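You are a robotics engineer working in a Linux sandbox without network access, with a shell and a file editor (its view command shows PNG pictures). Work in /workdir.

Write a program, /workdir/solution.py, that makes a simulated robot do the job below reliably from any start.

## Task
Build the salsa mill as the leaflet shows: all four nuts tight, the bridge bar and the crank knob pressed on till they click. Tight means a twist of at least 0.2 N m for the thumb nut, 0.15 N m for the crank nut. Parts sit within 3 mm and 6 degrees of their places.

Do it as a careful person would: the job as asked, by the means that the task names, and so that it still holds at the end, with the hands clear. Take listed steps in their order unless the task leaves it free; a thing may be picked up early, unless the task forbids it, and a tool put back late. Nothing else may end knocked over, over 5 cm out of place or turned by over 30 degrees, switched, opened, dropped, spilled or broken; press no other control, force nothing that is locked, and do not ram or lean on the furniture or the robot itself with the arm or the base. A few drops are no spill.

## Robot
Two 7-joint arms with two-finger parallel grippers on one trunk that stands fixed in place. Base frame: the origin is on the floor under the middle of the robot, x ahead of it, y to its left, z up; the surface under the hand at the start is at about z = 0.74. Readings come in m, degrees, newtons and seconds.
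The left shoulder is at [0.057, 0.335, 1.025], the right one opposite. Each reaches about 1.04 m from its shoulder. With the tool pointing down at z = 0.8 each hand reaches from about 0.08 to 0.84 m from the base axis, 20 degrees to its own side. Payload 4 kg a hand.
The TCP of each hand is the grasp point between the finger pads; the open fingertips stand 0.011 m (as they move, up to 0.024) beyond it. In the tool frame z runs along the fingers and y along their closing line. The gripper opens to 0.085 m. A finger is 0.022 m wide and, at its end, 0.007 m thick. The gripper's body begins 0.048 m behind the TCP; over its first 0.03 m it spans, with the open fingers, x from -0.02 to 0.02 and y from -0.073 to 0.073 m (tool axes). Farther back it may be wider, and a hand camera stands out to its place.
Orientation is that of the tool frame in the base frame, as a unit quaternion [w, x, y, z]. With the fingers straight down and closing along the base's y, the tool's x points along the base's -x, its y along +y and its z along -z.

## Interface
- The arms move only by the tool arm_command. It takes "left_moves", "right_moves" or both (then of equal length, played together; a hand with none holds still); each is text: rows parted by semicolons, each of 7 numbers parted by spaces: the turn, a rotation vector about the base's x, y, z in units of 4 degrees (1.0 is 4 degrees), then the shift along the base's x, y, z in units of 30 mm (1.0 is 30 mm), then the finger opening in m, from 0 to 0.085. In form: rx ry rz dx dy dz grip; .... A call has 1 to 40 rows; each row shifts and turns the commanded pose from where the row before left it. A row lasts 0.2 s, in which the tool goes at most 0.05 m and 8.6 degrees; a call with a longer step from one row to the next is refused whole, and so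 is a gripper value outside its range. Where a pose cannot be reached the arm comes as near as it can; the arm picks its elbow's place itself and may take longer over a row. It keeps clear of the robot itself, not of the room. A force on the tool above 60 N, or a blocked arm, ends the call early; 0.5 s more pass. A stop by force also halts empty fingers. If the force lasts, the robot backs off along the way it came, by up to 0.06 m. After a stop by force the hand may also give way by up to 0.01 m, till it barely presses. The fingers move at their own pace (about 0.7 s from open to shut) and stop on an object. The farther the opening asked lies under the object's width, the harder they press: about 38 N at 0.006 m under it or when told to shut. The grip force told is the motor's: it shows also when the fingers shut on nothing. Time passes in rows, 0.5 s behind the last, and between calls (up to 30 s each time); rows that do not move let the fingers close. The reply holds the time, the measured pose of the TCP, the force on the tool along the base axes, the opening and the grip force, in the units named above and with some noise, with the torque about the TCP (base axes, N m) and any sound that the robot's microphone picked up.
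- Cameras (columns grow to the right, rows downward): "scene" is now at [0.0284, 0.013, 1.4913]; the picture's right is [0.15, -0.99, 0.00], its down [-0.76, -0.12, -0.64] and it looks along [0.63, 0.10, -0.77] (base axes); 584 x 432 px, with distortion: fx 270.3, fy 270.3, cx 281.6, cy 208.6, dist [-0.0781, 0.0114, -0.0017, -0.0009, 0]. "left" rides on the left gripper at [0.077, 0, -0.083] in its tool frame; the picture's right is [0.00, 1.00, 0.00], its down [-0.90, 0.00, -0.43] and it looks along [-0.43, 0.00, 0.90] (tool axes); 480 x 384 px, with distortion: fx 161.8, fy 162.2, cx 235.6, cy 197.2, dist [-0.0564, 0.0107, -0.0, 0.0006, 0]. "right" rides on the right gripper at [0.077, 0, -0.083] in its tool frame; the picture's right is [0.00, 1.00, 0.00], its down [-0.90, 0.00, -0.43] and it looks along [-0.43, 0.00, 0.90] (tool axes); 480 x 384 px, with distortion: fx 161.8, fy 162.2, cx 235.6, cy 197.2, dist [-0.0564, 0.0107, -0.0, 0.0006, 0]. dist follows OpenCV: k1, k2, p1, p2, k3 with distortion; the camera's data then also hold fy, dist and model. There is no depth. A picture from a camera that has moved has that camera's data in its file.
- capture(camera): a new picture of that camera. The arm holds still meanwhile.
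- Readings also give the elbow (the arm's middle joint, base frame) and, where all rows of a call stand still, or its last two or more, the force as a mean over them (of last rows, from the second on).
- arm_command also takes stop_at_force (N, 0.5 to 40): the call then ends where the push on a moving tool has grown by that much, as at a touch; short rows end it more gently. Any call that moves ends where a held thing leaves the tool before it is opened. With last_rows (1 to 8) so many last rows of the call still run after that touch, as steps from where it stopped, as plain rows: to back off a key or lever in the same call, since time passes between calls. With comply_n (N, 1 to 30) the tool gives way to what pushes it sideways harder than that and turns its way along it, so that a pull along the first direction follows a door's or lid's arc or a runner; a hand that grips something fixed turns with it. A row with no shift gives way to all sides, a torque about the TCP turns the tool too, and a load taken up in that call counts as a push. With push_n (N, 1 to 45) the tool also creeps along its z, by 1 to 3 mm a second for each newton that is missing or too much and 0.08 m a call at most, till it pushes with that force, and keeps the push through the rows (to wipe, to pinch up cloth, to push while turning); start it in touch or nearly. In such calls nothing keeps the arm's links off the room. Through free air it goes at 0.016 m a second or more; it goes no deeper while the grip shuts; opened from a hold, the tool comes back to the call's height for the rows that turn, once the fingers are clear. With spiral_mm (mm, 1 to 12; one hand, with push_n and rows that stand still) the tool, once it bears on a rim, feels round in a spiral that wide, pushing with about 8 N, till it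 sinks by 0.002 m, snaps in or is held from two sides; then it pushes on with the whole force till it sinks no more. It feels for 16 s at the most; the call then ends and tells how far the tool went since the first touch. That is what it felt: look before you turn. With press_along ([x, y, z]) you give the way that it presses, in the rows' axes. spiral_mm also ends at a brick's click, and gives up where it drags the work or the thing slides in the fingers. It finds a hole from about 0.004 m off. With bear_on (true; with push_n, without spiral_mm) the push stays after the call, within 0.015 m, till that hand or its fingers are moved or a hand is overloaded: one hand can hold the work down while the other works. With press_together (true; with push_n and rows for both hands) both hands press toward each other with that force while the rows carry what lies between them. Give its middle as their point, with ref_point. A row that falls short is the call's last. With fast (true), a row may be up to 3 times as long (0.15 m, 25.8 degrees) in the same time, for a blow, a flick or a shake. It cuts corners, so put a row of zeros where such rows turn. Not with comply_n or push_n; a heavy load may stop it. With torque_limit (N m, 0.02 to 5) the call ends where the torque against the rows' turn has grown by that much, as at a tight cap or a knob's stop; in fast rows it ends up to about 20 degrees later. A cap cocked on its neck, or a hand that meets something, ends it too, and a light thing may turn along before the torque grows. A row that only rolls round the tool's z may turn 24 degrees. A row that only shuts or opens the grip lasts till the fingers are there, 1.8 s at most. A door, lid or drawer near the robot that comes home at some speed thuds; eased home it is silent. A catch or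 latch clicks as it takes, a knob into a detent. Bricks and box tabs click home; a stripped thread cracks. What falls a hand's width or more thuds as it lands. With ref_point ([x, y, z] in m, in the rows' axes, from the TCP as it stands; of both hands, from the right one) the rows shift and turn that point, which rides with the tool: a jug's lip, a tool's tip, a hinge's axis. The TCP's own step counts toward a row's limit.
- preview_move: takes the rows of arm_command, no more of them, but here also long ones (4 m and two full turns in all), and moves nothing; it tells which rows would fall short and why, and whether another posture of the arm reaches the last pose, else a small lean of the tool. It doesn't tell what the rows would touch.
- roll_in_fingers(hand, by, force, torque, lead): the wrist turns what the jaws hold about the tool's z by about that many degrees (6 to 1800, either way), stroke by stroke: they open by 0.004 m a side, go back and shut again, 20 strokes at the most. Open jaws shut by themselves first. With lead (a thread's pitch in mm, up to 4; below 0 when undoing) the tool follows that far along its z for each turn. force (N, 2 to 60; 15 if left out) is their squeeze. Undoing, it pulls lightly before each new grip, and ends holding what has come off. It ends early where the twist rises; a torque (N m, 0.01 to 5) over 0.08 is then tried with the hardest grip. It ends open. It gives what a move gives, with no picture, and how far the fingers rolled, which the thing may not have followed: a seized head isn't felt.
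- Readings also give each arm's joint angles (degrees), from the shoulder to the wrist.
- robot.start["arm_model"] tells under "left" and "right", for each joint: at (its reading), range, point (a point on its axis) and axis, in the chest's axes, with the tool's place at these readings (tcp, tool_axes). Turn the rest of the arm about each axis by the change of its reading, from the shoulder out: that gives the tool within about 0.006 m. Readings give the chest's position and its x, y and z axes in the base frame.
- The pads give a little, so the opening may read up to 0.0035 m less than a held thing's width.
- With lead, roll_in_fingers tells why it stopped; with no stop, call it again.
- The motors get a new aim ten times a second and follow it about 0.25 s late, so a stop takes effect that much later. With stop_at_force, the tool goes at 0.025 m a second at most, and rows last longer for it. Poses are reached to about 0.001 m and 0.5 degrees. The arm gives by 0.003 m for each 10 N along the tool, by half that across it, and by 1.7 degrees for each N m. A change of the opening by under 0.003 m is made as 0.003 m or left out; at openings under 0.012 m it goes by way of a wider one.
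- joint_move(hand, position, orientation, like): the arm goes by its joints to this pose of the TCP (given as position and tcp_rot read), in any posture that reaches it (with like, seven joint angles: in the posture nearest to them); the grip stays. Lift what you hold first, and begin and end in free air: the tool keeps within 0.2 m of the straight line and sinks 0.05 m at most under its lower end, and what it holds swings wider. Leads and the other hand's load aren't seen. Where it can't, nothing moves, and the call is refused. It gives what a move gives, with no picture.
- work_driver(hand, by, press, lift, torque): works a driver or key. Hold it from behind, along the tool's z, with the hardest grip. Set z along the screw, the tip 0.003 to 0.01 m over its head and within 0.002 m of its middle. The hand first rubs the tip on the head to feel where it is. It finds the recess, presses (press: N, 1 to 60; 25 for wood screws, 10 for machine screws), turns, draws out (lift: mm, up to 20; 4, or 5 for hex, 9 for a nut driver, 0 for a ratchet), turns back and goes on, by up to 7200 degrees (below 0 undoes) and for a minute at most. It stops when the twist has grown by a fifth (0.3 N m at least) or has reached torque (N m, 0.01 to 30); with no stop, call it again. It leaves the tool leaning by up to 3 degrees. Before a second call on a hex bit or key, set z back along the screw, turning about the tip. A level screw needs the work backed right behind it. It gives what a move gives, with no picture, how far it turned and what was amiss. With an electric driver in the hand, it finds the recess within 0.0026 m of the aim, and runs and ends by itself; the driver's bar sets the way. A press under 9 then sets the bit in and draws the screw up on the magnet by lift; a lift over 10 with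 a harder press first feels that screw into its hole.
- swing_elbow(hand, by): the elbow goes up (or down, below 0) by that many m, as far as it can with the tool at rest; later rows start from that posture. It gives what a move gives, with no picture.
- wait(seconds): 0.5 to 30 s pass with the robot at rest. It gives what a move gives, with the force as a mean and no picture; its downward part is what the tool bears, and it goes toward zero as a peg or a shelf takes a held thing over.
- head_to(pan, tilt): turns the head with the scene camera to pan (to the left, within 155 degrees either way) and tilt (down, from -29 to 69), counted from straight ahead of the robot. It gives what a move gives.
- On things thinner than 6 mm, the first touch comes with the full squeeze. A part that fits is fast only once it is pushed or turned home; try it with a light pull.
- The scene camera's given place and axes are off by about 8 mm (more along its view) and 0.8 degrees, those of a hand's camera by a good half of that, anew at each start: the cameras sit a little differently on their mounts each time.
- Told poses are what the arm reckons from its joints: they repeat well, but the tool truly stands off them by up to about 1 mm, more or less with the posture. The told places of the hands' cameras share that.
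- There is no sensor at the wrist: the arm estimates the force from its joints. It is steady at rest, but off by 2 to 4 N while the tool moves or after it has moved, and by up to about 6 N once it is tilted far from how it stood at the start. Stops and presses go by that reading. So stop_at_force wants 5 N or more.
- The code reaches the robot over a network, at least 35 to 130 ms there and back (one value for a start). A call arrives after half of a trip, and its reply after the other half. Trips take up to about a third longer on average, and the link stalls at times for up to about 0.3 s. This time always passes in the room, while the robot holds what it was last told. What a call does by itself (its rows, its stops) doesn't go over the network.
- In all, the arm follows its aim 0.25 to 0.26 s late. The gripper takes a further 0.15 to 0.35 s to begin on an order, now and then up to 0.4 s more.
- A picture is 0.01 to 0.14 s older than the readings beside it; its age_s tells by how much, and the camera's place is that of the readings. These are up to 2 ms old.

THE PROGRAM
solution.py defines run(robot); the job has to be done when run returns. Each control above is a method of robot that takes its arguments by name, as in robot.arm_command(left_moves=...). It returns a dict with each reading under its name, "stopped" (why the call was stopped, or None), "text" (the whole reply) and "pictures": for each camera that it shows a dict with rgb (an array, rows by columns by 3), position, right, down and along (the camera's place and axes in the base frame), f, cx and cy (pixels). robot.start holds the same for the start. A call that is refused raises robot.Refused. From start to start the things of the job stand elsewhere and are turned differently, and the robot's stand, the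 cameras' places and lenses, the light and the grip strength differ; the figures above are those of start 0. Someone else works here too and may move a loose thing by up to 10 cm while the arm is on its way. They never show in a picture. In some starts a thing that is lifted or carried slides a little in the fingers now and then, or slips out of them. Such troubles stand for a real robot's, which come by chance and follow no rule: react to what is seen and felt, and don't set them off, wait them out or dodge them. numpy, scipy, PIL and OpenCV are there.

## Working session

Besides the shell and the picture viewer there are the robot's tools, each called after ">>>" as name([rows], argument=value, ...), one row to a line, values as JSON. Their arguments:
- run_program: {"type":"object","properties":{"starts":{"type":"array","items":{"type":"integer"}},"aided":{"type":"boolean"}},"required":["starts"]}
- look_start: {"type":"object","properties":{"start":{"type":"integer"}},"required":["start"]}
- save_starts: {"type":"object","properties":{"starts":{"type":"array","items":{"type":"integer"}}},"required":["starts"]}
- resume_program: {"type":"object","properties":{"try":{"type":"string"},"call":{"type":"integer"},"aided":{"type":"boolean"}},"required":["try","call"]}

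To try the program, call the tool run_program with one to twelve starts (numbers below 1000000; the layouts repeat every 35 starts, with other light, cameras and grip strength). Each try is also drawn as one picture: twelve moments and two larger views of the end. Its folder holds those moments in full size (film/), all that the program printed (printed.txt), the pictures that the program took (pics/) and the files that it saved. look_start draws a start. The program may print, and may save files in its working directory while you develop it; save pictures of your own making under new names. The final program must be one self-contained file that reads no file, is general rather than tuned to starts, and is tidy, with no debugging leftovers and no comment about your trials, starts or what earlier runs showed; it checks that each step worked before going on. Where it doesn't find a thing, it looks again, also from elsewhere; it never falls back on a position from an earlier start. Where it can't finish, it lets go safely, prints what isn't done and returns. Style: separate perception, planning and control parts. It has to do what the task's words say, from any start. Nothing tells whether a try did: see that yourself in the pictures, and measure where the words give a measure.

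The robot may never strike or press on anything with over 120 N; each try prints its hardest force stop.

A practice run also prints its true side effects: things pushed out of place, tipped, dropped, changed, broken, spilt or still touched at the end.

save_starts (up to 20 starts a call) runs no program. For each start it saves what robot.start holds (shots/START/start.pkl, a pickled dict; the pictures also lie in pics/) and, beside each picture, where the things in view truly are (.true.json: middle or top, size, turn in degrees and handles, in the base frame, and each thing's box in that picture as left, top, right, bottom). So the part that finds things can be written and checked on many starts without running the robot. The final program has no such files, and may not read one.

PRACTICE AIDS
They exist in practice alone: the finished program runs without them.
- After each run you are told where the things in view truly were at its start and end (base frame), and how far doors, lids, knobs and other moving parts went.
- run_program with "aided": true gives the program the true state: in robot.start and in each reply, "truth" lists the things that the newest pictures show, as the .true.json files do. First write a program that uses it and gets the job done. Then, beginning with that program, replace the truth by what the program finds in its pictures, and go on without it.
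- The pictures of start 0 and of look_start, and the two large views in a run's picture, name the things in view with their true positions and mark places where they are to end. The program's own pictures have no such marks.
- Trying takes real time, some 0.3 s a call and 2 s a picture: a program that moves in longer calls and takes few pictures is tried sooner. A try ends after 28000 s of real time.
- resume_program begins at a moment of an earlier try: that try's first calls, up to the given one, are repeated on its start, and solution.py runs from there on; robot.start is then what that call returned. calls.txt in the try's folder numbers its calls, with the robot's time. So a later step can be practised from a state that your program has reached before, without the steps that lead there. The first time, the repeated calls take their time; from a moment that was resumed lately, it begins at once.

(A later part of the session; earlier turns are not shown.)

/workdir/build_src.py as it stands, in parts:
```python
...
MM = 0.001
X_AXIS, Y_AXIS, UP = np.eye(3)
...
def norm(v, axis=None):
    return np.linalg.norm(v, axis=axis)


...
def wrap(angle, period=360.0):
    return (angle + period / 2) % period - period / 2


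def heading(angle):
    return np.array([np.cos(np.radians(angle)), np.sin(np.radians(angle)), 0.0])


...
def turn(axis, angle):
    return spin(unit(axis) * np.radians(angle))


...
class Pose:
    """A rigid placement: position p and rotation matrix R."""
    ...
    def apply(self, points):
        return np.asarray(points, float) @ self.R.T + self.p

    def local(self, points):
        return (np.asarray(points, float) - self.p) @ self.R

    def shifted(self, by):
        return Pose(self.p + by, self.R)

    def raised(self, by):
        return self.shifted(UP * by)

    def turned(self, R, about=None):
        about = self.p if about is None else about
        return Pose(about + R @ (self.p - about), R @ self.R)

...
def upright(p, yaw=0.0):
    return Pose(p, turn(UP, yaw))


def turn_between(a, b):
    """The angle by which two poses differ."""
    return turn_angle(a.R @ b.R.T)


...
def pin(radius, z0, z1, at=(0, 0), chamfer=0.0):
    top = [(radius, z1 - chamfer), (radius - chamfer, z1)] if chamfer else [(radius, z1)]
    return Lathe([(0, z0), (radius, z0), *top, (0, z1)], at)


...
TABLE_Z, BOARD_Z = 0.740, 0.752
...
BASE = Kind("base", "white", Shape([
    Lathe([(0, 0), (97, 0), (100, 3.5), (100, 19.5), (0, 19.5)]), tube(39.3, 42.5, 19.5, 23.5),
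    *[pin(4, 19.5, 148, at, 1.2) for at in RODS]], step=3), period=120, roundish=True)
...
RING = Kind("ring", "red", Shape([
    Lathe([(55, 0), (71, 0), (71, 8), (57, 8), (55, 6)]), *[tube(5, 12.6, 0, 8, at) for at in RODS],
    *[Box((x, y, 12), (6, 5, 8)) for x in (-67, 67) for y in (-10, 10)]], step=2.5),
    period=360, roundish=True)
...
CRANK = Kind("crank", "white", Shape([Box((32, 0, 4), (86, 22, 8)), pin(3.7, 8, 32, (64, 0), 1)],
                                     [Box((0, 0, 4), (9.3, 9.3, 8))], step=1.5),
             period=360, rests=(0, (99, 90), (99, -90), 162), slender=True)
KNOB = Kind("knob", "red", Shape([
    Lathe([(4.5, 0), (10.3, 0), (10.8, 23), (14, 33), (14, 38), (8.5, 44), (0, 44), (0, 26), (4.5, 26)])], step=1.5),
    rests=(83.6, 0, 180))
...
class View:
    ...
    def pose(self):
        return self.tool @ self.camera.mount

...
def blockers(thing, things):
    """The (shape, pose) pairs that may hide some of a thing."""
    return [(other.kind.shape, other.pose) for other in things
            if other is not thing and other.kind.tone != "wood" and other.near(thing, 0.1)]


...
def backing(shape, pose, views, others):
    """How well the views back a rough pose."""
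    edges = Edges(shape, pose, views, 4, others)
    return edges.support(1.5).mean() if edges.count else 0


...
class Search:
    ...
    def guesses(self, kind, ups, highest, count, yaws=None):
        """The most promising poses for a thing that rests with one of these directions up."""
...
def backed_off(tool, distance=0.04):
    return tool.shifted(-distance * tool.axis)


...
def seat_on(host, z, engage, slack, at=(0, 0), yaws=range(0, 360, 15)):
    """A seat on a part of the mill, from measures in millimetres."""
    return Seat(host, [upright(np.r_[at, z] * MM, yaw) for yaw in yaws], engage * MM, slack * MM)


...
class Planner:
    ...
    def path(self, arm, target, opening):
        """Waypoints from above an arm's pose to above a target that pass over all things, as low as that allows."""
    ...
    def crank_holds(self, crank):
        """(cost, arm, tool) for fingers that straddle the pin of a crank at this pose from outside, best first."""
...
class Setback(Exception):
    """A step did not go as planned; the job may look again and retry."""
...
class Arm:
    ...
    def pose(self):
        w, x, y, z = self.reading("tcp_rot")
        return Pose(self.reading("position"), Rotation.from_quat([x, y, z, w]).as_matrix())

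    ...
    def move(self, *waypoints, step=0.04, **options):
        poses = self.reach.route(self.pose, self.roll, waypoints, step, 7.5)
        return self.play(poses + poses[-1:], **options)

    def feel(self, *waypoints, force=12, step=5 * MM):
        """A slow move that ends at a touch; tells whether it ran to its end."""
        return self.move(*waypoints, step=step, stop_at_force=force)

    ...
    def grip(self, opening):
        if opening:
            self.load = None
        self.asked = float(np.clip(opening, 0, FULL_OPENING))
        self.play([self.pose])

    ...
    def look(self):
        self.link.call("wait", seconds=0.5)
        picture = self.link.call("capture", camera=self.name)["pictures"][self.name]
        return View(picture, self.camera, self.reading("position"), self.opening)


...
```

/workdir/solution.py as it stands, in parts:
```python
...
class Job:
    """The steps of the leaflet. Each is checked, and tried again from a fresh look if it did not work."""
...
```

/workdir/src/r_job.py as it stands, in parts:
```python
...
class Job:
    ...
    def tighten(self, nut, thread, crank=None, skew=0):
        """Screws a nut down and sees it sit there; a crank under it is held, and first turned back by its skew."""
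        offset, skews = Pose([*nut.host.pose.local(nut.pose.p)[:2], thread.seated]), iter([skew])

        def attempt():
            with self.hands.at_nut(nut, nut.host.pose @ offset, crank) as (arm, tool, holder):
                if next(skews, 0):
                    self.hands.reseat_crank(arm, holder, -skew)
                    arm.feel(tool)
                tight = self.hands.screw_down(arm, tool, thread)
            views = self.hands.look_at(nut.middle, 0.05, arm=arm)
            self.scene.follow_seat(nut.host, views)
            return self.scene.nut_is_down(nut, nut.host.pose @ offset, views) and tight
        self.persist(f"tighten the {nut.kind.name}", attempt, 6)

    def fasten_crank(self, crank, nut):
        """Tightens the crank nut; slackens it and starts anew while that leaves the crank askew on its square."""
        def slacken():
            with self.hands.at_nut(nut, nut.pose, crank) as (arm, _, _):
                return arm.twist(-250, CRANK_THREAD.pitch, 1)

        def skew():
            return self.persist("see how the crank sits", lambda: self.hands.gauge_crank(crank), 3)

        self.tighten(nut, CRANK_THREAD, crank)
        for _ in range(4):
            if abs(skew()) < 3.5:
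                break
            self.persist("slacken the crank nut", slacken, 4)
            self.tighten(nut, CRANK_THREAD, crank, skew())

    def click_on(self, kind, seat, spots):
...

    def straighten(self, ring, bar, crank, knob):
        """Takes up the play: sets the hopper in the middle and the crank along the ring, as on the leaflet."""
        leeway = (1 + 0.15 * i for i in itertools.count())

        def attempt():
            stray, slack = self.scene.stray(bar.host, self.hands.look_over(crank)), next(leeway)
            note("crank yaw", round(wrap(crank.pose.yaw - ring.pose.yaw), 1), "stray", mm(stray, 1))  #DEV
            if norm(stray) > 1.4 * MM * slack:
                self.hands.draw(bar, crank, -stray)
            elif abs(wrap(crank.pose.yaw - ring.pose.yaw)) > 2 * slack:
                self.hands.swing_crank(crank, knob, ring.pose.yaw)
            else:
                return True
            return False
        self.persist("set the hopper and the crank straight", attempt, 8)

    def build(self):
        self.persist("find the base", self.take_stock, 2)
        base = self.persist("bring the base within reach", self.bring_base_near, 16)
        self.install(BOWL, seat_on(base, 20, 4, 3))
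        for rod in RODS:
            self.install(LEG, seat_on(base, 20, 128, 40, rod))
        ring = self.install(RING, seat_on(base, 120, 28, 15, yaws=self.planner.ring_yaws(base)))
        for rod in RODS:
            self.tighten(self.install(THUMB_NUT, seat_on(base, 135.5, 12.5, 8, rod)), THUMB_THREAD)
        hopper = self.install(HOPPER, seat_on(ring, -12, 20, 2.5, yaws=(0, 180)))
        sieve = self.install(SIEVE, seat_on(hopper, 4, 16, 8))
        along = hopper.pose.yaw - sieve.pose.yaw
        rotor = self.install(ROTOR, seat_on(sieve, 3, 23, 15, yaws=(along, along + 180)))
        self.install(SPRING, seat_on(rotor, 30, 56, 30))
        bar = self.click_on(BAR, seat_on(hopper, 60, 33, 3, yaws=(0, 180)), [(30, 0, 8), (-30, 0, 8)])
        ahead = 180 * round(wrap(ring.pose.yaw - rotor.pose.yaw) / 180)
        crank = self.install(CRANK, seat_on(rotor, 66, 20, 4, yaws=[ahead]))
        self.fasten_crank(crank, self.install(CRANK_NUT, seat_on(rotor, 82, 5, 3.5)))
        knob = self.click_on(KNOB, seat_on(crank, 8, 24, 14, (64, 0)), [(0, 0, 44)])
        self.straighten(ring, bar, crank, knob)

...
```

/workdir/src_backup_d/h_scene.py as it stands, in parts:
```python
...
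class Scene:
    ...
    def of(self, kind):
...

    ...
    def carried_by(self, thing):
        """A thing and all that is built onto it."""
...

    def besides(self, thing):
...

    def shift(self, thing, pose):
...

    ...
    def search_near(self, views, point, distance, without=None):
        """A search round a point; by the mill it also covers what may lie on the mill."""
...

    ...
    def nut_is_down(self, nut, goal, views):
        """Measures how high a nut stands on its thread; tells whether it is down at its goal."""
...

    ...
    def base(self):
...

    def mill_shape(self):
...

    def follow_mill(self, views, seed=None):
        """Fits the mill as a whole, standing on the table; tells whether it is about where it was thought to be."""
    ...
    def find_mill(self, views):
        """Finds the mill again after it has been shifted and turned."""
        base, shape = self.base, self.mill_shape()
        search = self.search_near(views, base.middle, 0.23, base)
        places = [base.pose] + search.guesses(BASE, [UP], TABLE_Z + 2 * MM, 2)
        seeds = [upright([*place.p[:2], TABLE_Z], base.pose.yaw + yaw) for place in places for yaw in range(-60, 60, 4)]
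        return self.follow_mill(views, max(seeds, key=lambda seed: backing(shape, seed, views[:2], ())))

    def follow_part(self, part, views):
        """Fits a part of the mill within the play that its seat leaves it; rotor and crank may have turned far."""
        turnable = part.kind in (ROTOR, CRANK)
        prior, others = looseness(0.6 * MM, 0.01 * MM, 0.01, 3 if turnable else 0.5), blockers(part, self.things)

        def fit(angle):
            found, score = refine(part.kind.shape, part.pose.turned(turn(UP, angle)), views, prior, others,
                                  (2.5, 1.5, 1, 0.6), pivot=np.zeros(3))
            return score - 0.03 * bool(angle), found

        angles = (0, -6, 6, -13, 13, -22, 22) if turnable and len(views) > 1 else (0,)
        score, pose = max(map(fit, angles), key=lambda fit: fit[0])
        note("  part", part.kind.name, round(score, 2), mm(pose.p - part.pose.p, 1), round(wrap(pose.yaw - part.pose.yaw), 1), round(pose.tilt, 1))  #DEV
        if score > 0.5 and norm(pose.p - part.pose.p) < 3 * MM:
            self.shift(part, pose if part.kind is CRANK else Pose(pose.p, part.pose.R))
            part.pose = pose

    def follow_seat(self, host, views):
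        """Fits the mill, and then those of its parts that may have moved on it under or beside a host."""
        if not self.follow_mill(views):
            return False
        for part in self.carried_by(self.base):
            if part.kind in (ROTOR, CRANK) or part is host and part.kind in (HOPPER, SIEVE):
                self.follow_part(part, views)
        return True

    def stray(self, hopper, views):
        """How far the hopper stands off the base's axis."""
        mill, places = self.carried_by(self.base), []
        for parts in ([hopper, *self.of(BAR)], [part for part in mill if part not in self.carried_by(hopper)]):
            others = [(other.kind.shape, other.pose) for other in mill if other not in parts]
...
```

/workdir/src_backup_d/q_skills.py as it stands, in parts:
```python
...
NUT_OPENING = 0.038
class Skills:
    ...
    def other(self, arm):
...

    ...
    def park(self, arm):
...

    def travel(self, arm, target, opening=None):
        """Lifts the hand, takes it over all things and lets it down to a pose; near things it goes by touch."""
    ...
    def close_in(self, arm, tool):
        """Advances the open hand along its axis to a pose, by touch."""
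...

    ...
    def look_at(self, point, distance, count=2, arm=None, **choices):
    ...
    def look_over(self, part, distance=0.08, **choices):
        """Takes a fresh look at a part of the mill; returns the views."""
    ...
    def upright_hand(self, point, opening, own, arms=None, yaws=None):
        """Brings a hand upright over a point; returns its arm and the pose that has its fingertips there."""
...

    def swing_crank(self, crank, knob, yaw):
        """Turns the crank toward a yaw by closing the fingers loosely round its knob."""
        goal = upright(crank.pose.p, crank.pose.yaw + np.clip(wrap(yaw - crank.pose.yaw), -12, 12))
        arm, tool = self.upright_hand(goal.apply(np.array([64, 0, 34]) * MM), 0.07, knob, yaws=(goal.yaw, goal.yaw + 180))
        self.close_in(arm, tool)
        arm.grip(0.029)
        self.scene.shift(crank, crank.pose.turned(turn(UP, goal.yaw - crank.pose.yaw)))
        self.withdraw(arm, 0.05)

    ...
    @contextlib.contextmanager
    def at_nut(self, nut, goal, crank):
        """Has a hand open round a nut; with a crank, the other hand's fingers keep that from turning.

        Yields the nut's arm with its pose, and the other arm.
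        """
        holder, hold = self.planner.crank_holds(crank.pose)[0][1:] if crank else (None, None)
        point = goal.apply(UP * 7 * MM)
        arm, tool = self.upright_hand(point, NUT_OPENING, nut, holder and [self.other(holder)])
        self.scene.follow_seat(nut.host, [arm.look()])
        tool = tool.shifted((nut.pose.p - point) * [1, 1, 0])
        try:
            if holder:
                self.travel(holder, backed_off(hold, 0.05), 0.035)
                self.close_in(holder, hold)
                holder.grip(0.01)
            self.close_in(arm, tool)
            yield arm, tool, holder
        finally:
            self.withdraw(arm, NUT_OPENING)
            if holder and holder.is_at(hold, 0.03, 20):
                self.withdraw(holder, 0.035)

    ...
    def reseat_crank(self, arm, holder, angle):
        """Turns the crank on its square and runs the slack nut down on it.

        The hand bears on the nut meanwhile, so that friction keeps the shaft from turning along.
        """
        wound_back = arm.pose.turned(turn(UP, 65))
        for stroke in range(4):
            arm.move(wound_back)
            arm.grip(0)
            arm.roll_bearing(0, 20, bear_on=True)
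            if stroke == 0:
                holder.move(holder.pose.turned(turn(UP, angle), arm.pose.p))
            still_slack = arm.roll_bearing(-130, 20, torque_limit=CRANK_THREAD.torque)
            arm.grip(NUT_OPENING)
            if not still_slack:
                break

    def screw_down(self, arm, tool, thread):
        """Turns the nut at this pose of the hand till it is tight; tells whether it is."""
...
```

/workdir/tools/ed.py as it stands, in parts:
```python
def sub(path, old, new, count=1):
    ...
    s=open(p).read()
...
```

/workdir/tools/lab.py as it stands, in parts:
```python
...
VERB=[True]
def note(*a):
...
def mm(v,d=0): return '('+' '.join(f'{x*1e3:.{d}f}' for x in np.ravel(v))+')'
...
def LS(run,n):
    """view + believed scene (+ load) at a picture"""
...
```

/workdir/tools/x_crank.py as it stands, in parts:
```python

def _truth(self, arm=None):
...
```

```bash
cd /workdir; python3 - <<'E'
import sys; sys.path.insert(0,'tools')
from ed import sub
sub('q_skills.py','''            arm.move(wound_back)
            arm.grip(0)
''','''            arm.move(wound_back.raised(0.02))
            self.close_in(arm, wound_back)
            arm.grip(0)
''')
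sub('q_skills.py','''            arm.grip(NUT_OPENING)
            if not still_slack:''','''            arm.grip(NUT_OPENING)
            arm.move(arm.pose.raised(0.035))  # in one row: a push leaves the arm's aim lower than the hand
            if not still_slack:''')
sub('q_skills.py','''    def at_nut(self, nut, goal, crank):
        """Has a hand open round a nut; with a crank, the other hand's fingers keep that from turning.

        Yields the nut's arm with its pose, and the other arm.
        """
        holder, hold = self.planner.crank_holds(crank.pose)[0][1:] if crank else (None, None)
        point = goal.apply(UP * 7 * MM)
        arm, tool = self.upright_hand(point, NUT_OPENING, nut, holder and [self.other(holder)])
        self.scene.follow_seat(nut.host, [arm.look()])
        tool = tool.shifted((nut.pose.p - point) * [1, 1, 0])
        try:
''','''    def at_nut(self, nut, level, crank):
        """Has a hand open round a nut that goes down to a level; the other hand keeps a crank under it from turning.

        Yields the nut's arm with its pose, and the other arm.
        """
        for _ in range(2):
            holder, hold = self.planner.crank_holds(crank.pose)[0][1:] if crank else (None, None)
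            point = np.r_[nut.pose.p[:2], level + 7 * MM]
            arm, tool = self.upright_hand(point, NUT_OPENING, nut, holder and [self.other(holder)])
            if self.scene.follow_seat(nut.host, [arm.look()]):
                break
            self.find_mill(arm)
        else:
            self.travel(arm, backed_off(tool))
        tool = tool.shifted((nut.pose.p - point) * [1, 1, 0])
        try:
''')
sub('q_skills.py','''    def swing_crank(self, crank, knob, yaw):
        """Turns the crank toward a yaw by closing the fingers loosely round its knob."""
        goal = upright(crank.pose.p, crank.pose.yaw + np.clip(wrap(yaw - crank.pose.yaw), -12, 12))
        arm, tool = self.upright_hand(goal.apply(np.array([64, 0, 34]) * MM), 0.07, knob, yaws=(goal.yaw, goal.yaw + 180))
        self.close_in(arm, tool)
        arm.grip(0.029)
''','''    def swing_crank(self, crank, yaw):
        """Turns the crank some way toward a yaw by closing the fingers loosely round its knob, or its bare pin."""
        handle = self.scene.carried_by(crank)[-1]
        height, width = (34, 29) if handle.kind is KNOB else (20, 9)
        goal = upright(crank.pose.p, crank.pose.yaw + np.clip(wrap(yaw - crank.pose.yaw), -12, 12))
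        point = goal.apply(np.array([64, 0, height]) * MM)
        arm, tool = self.upright_hand(point, 0.07, handle, yaws=(goal.yaw, goal.yaw + 180))
        self.close_in(arm, tool)
        arm.grip(width * MM)
''')
sub('r_job.py','''        offset, skews = Pose([*nut.host.pose.local(nut.pose.p)[:2], thread.seated]), iter([skew])

        def attempt():
            with self.hands.at_nut(nut, nut.host.pose @ offset, crank) as (arm, tool, holder):
                if next(skews, 0):
                    self.hands.reseat_crank(arm, holder, -skew)
                    arm.feel(tool)
                tight = self.hands.screw_down(arm, tool, thread)
            views = self.hands.look_at(nut.middle, 0.05, arm=arm)
            self.scene.follow_seat(nut.host, views)
            return self.scene.nut_is_down(nut, nut.host.pose @ offset, views) and tight
''','''        offset, skews = Pose([*nut.host.pose.local(nut.pose.p)[:2], thread.seated]), iter([skew])

        def attempt():
            if crank:
                self.point_crank(crank, 25)
            with self.hands.at_nut(nut, nut.host.pose.p[2] + thread.seated, crank) as (arm, tool, holder):
                if next(skews, 0):
                    self.hands.reseat_crank(arm, holder, -skew)
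                    arm.move(tool.raised(0.02))
                    self.hands.close_in(arm, tool)
                tight = self.hands.screw_down(arm, tool, thread)
            views = self.hands.look_over(nut, 0.042, arm=arm)
            return self.scene.nut_is_down(nut, nut.host.pose @ offset, views) and tight
''')
sub('r_job.py','with self.hands.at_nut(nut, nut.pose, crank) as','with self.hands.at_nut(nut, nut.pose.p[2], crank) as')
sub('r_job.py','if abs(skew()) < 3.5:','if abs(skew()) < 4.8:')
sub('r_job.py','''    def fasten_crank(self, crank, nut):''','''    def point_crank(self, crank, within):
        """Swings the crank till it points along the ring, as on the leaflet, to within an angle."""
        ring = self.scene.of(RING)[0]
        for _ in range(16):
            if abs(wrap(crank.pose.yaw - ring.pose.yaw)) < within:
                break
            self.hands.swing_crank(crank, ring.pose.yaw)
            self.hands.look_over(crank)

    def fasten_crank(self, crank, nut):''')
sub('r_job.py','''    def straighten(self, ring, bar, crank, knob):''','''    def straighten(self, ring, bar, crank):''')
sub('r_job.py','''self.hands.swing_crank(crank, knob, ring.pose.yaw)''','''self.hands.swing_crank(crank, ring.pose.yaw)''')
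sub('r_job.py','''        knob = self.click_on(KNOB, seat_on(crank, 8, 24, 14, (64, 0)), [(0, 0, 44)])
        self.straighten(ring, bar, crank, knob)''','''        self.click_on(KNOB, seat_on(crank, 8, 24, 14, (64, 0)), [(0, 0, 44)])
        self.straighten(ring, bar, crank)''')
sub('h_scene.py','''            part.pose = pose

    def follow_seat''','''            part.pose = pose
        elif part.kind is CRANK and len(views) > 1:
            self.find_crank(part, views)

    def find_crank(self, crank, views):
        """Turns the rotor with the crank on it to where the views show that, if it has gone a long way round."""
        others = blockers(crank, self.besides(crank))
        worth = {angle: backing(CRANK.shape, crank.pose.turned(turn(UP, angle)), views[:2], others)
                 for angle in range(-180, 180, 3)}
        angle = max(worth, key=worth.get)
        note("find crank", angle, round(worth[angle], 2), round(max(worth[near] for near in range(-21, 22, 3)), 2))  #DEV
        if worth[angle] > 1.25 * max(worth[near] for near in range(-21, 22, 3)):
            self.shift(crank.host, crank.host.pose.turned(turn(UP, angle)))

    def follow_seat''')
E
cat > /tmp/fc.py <<'E'
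import sys; sys.path.insert(0,'/workdir/tools')
from lab import *
run='023_start46'
V=[LS(run,k)[0] for k in (765,768)]; v,S,L=LS(run,768)
T={t['name']:t for t in v.truth}; print(T['mill base']['centre'],T['mill base']['yaw'],T['crank arm']['yaw'], mm(S.base.pose.p), S.base.pose.yaw)
c=S.of(CRANK)[0]
print(S.follow_seat(c,V)); print(S.find_mill(V), mm(S.base.pose.p), S.base.pose.yaw); print(S.follow_seat(c,V), c.pose.yaw, c.host.pose.yaw);print(S.follow_seat(c,V), c.pose.yaw, c.host.pose.yaw)
E
OMP_NUM_THREADS=1 python3 /tmp/fc.py; grep -h "part crank" runs/02[23]_*/trace.txt | awk '{print $6}' | sort -n | head -8 | tr '\n' ' '
```

```text
[0.55, 0.127, 0.814] -104.0 -8.0 (544 102 741) 31.816266903069153
  mill 0.21 (0.6 -0.1 -0.3) -0.2 (544.5 101.6 740.5)
False
  mill 0.23 (-0.7 0.1 -0.6) -15.0 (543.2 101.7 740.2)
False (544 102 741) 31.816266903069153
  mill 0.21 (0.6 -0.1 -0.3) -0.2 (544.5 101.6 740.5)
False -92.59193493768254 90.62823119944967
  mill 0.21 (0.6 -0.1 -0.3) -0.2 (544.5 101.6 740.5)
False -92.59193493768254 90.62823119944967
0.44 0.5 0.5 0.51 0.51 0.51 0.52 0.52 
```

```bash
cd /workdir; sed -n 60,152p src/f_layers.py; grep -c "" /dev/null; grep -h "  mill" runs/0{19,20,21,22,23}_*/trace.txt | awk '$5<0.37' | wc -l;  grep -H "  mill" runs/0{19,20,21,22,23}_*/trace.txt | awk '$5<0.37' | cut -c6-100 | awk -F/ '!s[$1]++'
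```

```text
        self.wood = (cv2.blur(wooden.astype(np.float32), (25, 25)) > 0.4).astype(np.uint8)
        self.believed = None, None

    def merge(self, sources, z):
        coarse = self.COARSE
        ticks = [fine.reshape(-1, coarse).mean(1) for fine in self.ticks]
        grid = np.stack(np.meshgrid(*ticks, [z], indexing="ij"), axis=-1)[:, :, 0]
        total, weights = np.zeros((*self.size[:2], 5), np.float32), np.full((*self.size[:2], 1), 1e-3, np.float32)
        for view, tones in sources:
            eye = view.pose.p
            rows, columns = (np.flatnonzero(np.abs(ticks[i] - eye[i]) < 1.3 * (eye[2] - z)) for i in (0, 1))
            if len(rows) < 3 or len(columns) < 3:
                continue
            points = grid[rows[0]:rows[-1] + 1, columns[0]:columns[-1] + 1]
            shown = view.shows(points.reshape(-1, 3)).reshape(points.shape[:2]).astype(np.uint8)
            weight = cv2.erode(shown, np.ones((3, 3))) * (0.3 / norm(points - eye, axis=2)) ** 5
            maps = np.dstack([view.project(points).reshape(*points.shape[:2], 2), weight]).astype(np.float32)
            maps = cv2.resize(maps, None, fx=coarse, fy=coarse)
            flat = cv2.remap(tones, np.ascontiguousarray(maps[..., :2]), None, cv2.INTER_LINEAR)
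            by_x, by_y = cv2.Sobel(flat, -1, 0, 1, scale=1 / 8), cv2.Sobel(flat, -1, 1, 0, scale=1 / 8)
            xx, yy, xy = (cv2.transform(a * b, np.array([[1, 0.5, 0.5]])) for a, b in ((by_x, by_x), (by_y, by_y),
                                                                                      (by_x, by_y)))
            power = xx + yy + 0.07 ** 2
            window = np.s_[rows[0] * coarse:(rows[-1] + 1) * coarse, columns[0] * coarse:(columns[-1] + 1) * coarse]
            total[window] += np.dstack([flat, (xx - yy) / power, 2 * xy / power]) * maps[..., 2:]
            weights[window] += maps[..., 2:]
        return np.clip(total / weights * np.float32([self.TONE_SCALE] * 3 + [self.EDGE_SCALE] * 2), -127, 127).astype(np.int8)

    def index(self, offsets):
        return np.round(offsets / self.CELL).astype(int) @ self.strides

    def position(self, index):
        level, rest = np.divmod(index, self.strides[2])
        return self.low + np.stack([*np.divmod(rest, self.strides[0]), level], axis=-1) * self.CELL

    def level(self, z):
        first = self.index(UP * (z - self.low[2]))
        return self.cells[first:first + self.strides[2]].reshape(*self.size[:2], 5)

    def belief(self, tone):
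        """Per cell, how surely it has this tone: 0 to 255."""
        if tone != self.believed[0]:
            steps = (np.arange(64, dtype=np.uint8) * 4 + 2).view(np.int8) / self.TONE_SCALE
            tones = np.stack(np.meshgrid(steps, steps, steps, indexing="ij"), axis=-1)
            table = np.uint8([tone_belief(tones, tone, backdrop) * 255 for backdrop in ("table", "wood")])
            on_wood = np.tile(self.wood.ravel(), self.size[2])
            self.believed = tone, table[(on_wood, *(self.cells[:, :3].view(np.uint8).T >> 2))]
        return self.believed[1]

    def table_bounds(self):
        """The table's front edge and its right and left ends, from the long straight edges at its level."""
        running = self.level(TABLE_Z)[..., 3] / self.EDGE_SCALE
        x, y = self.ticks
        rows = np.percentile(ndimage.maximum_filter1d(running, 7, axis=0)[:, np.abs(y) < 0.45], 25, axis=1)
        front = x[np.argmax(rows * (x < 0.55))] if rows[x < 0.55].max() > 0.3 else x[0]
        columns = np.percentile(ndimage.maximum_filter1d(-running, 7, axis=1)[(x > front) & (x < 0.9)], 25, axis=0)
        ends = np.r_[y[0], y[(columns > 0.4) & (np.abs(y) > 0.4)], y[-1]]
        return front, ends[ends < 0].max(), ends[ends > 0].min()

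    def matches(self, kind, up, yaws, highest, free):
        """Scores and poses for a thing that rests with this direction up, no higher than given, at free cells."""
        pose, points, directions, faces = top_view(kind, tuple(up))
        belief = self.belief(kind.tone)
        first = self.index(faces[0] * UP)
        levels = int((highest - self.low[2]) / self.CELL[2]) + 1
        window = np.s_[first:first + levels * self.strides[2]]
        anchors = first + np.flatnonzero((belief[window] > 100) & free[window])
        if not len(anchors):
            return []
        found, wanted = [], max(30, 900 // len(yaws))
        for yaw in yaws:
            R = turn(UP, yaw)
            to_anchor = np.round(R @ faces[0] / self.CELL) * self.CELL
            feet = anchors - self.index(to_anchor)
            to_faces, to_edges = self.index(faces @ R.T), self.index(points @ R.T)
            doubled = 2 * (directions + np.radians(yaw))
            tone, edge = np.zeros((2, len(feet)), np.float32)
            for stage in range(4):
                some_faces, some = np.s_[(0, 2, 4, 8)[stage]:2 << stage], np.s_[(0, 8, 24, 48)[stage]:(8, 24, 48, 96)[stage]]
                tone += belief.take(feet[:, None] + to_faces[some_faces], mode="clip").sum(1) / 255
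                cells = self.cells.take(feet[:, None] + to_edges[some], axis=0, mode="clip")
                edge -= (cells[..., 3] @ np.cos(doubled[some]) + cells[..., 4] @ np.sin(doubled[some])) / self.EDGE_SCALE
                score = edge / some.stop * (0.3 + 0.7 * tone / some_faces.stop)
                keep = max(len(feet) // 6, 2 * wanted)
                if len(feet) > keep:
                    best = np.argpartition(-score, keep)[:keep]
                    feet, tone, edge, score = feet[best], tone[best], edge[best], score[best]
            places = self.position(feet + self.index(to_anchor)) - to_anchor
            found += [(score[i], tuple(places[i]), yaw) for i in np.argsort(-score)[:wanted]]
        best_by_place = {(*np.floor_divide(place, 0.008), yaw // 30): (score, place, yaw)
                         for score, place, yaw in sorted(found)}
        return [(score, upright(place, yaw) @ pose)
                for score, place, yaw in sorted(best_by_place.values(), reverse=True)[:150]]
0
9
019_start18/trace.txt:== #840 [4489/102]   mill 0.36 (0.6 -0.6 0.3) -1.2 (567.1 18.3 740.9)
023_start46/trace.txt:== #768 [4149/167]   mill 0.21 (0.6 -0.1 -0.3) -0.2 (544.5 101.6 740.5)
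```

```bash
cd /workdir; python3 - <<'E'
import sys; sys.path.insert(0,'tools')
from ed import sub
sub('h_scene.py','''        """Finds the mill again after it has been shifted and turned."""
        base, shape = self.base, self.mill_shape()
        search = self.search_near(views, base.middle, 0.23, base)
        places = [base.pose] + search.guesses(BASE, [UP], TABLE_Z + 2 * MM, 2)
        seeds = [upright([*place.p[:2], TABLE_Z], base.pose.yaw + yaw) for place in places for yaw in range(-60, 60, 4)]
''','''        """Finds the mill again after it has been shifted and turned, by its large round parts."""
        base, shape = self.base, self.mill_shape()
        search, places = self.search_near(views, base.middle, 0.23, base), [base.pose]
        for part in self.carried_by(base):
            if part.kind.roundish:
                places += search.guesses(part.kind, [UP], part.pose.p[2] + 4 * MM, 2)
        seeds = [upright([*place.p[:2], TABLE_Z], base.pose.yaw + yaw) for place in places for yaw in range(-60, 60, 4)]
''')
E
OMP_NUM_THREADS=1 python3 /tmp/fc.py
cat > /tmp/fm.py <<'E'
import sys,time; sys.path.insert(0,'/workdir/tools')
from lab import *
VERB[0]=False; rng=np.random.default_rng(0)
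for run in sorted(glob.glob('/workdir/runs/02[23]_*'))[int(sys.argv[1])::2]:
    run=os.path.basename(run); ns=[int(f[-8:-4]) for f in sorted(glob.glob(f'/workdir/runs/{run}/v/*.pkl'))[18:]]
    if run in ('023_start24','023_start46'): continue
    out=[]; last=0
    for a,b in zip(ns,ns[1:]):
        if b-a>5 or a<last+110: continue
        va,S,La=LS(run,a); vb,_,Lb=LS(run,b)
        if La or Lb or va.arm!=vb.arm or norm(va.tool.p[:2]-S.base.pose.p[:2])>0.12 or turn_between(va.tool,vb.tool)<40: continue
        last=a; V=[va,vb]; S.follow_mill(V); p0=S.base.pose
        S.shift(S.base,p0.turned(turn(UP,rng.uniform(-30,30))).shifted(heading(rng.uniform(0,360))*rng.uniform(.02,.1)))
        t=time.time(); ok=S.find_mill(V)
        good=ok and norm(S.base.pose.p-p0.p)<0.003 and turn_between(S.base.pose,p0)<2
        out.append(f"{len(S.carried_by(S.base))}:{'ok' if good else 'WRONG' if ok else 'miss'}")
    print(run,*out,f'{time.time()-t:.1f}s',flush=True)
E
export OMP_NUM_THREADS=1; (python3 /tmp/fm.py 0 > /tmp/o0 2>&1 & python3 /tmp/fm.py 1 > /tmp/o1 2>&1; wait); sort /tmp/o0 /tmp/o1 | tail -30
```

```text
[0.55, 0.127, 0.814] -104.0 -8.0 (544 102 741) 31.816266903069153
  mill 0.21 (0.6 -0.1 -0.3) -0.2 (544.5 101.6 740.5)
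False
  mill 0.23 (-0.7 0.1 -0.6) -15.0 (543.2 101.7 740.2)
False (544 102 741) 31.816266903069153
  mill 0.21 (0.6 -0.1 -0.3) -0.2 (544.5 101.6 740.5)
False -92.59193493768254 90.62823119944967
  mill 0.21 (0.6 -0.1 -0.3) -0.2 (544.5 101.6 740.5)
False -92.59193493768254 90.62823119944967
Still running in the background as job /tmp/bash_jobs.1000/96939b00e29c (pid 4779).
```

```bash
sleep 200; sort /tmp/o0 /tmp/o1 | tail -30; ps aux --sort=-%cpu | head -4 | cut -c1-150; free -m
```

```text
022_start11 2:ok 6:ok 8:ok 11:ok 13:ok 15:ok 16:ok 16:WRONG 16:ok 16.8s
022_start12 1:ok 2:ok 6:ok 8:ok 11:ok 14:ok 16:ok 15.8s
022_start37 2:ok 6:ok 8:ok 11:ok 14:ok 17:ok 16.4s
022_start45 2:ok 6:ok 8:ok 11:ok 14:ok 16:ok 17:ok 21.0s
022_start48 1:ok 3:ok 7:ok 9:ok 11:ok 14:ok 16:miss 16:miss 14.8s
022_start49 1:WRONG 4:ok 7:ok 9:ok 13:ok 16:ok 16:ok 23.0s
023_start11 2:ok 6:ok 8:ok 11:ok 14:ok 16:ok 16:ok 21.5s
023_start20 1:ok 1:ok 5:ok 8:ok 10:ok 13:ok 16:ok 16:ok 25.7s
023_start21 1:ok 4:ok 7:ok 9:ok 12:ok 15:ok 17:ok 21.7s
023_start22 1:WRONG 5:ok 8:ok 10:ok 14:ok 16:miss 16:ok 16:ok 26.5s
023_start23 1:ok 2:ok 6:ok 9:ok 11:ok 14:ok 16:ok 16:ok 17:ok 15.7s
USER       PID %CPU %MEM    VSZ   RSS TTY      STAT START   TIME COMMAND
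root         1  0.4  0.3  65468 13636 ?        S<Ll 01:28   3:24 /process_api --firecracker-init --addr 0.0.0.0:2024 --max-ws-buffer-size 32768 --bloc
root      2733  0.4  0.0      0     0 ?        I    06:17   1:55 [kdamond.0]
               total        used        free      shared  buff/cache   available
Mem:            3984         330        3656          13         243        3654
Swap:              0           0           0
```

```bash
cd /workdir; cat > tools/x_inject.py <<'E'

_fc = Job.fasten_crank
def _fc2(self, crank, nut):
    b = [t for t in self.link.robot.start['truth'] if t['name'] == 'mill base']
    if b and abs(b[0]['centre'][0] - 0.544) + abs(b[0]['centre'][1] - 0.101) < 0.003:
        y0 = crank.pose.yaw
        for _ in range(6):
            self.hands.swing_crank(crank, y0 + 70); self.hands.look_over(crank)
        note('X inject', round(wrap(crank.pose.yaw - y0)), _truth(self.hands))
        self.hands.park(self.hands.arms[0]); self.hands.park(self.hands.arms[1])
        self.scene.shift(crank.host, crank.host.pose.turned(turn(UP, wrap(y0 - crank.pose.yaw))))
        self.scene.shift(self.scene.base, self.scene.base.pose.turned(turn(UP, 12)).shifted(np.array([0.01, -0.03, 0])))
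    _fc(self, crank, nut)
Job.fasten_crank = _fc2
E
tools/mk.sh dev tools/x_crank.py tools/x_inject.py; python3 -m pyflakes solution.py 2>&1 | head; sed -n '/def at_nut/,/def gauge_crank/p' src/q_skills.py
```

```text
built
python3.13: No module named pyflakes
    def at_nut(self, nut, level, crank):
        """Has a hand open round a nut that goes down to a level; the other hand keeps a crank under it from turning.

        Yields the nut's arm with its pose, and the other arm.
        """
        for _ in range(2):
            holder, hold = self.planner.crank_holds(crank.pose)[0][1:] if crank else (None, None)
            point = np.r_[nut.pose.p[:2], level + 7 * MM]
            arm, tool = self.upright_hand(point, NUT_OPENING, nut, holder and [self.other(holder)])
            if self.scene.follow_seat(nut.host, [arm.look()]):
                break
            self.find_mill(arm)
        else:
            self.travel(arm, backed_off(tool))
        tool = tool.shifted((nut.pose.p - point) * [1, 1, 0])
        try:
            if holder:
                self.travel(holder, backed_off(hold, 0.05), 0.035)
                self.close_in(holder, hold)
                holder.grip(0.01)
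            self.close_in(arm, tool)
            yield arm, tool, holder
        finally:
            self.withdraw(arm, NUT_OPENING)
            if holder and holder.is_at(hold, 0.03, 20):
                self.withdraw(holder, 0.035)

    def gauge_crank(self, crank):
```

```bash
cd /workdir; python3 - <<'E'
import sys; sys.path.insert(0,'tools')
from ed import sub
sub('q_skills.py','''        for _ in range(2):
            holder, hold = self.planner.crank_holds(crank.pose)[0][1:] if crank else (None, None)
            point = np.r_[nut.pose.p[:2], level + 7 * MM]
            arm, tool = self.upright_hand(point, NUT_OPENING, nut, holder and [self.other(holder)])
            if self.scene.follow_seat(nut.host, [arm.look()]):
                break
            self.find_mill(arm)
        else:
            self.travel(arm, backed_off(tool))
''','''        holder, hold = self.planner.crank_holds(crank.pose)[0][1:] if crank else (None, None)
        point = np.r_[nut.pose.p[:2], level + 7 * MM]
        arm, tool = self.upright_hand(point, NUT_OPENING, nut, holder and [self.other(holder)])
        if not self.scene.follow_seat(nut.host, [arm.look()]):
            self.look_over(nut, arm=arm)
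            raise Setback("the mill has moved")
''')
E
tools/mk.sh dev tools/x_crank.py tools/x_inject.py
```

```text
built
```

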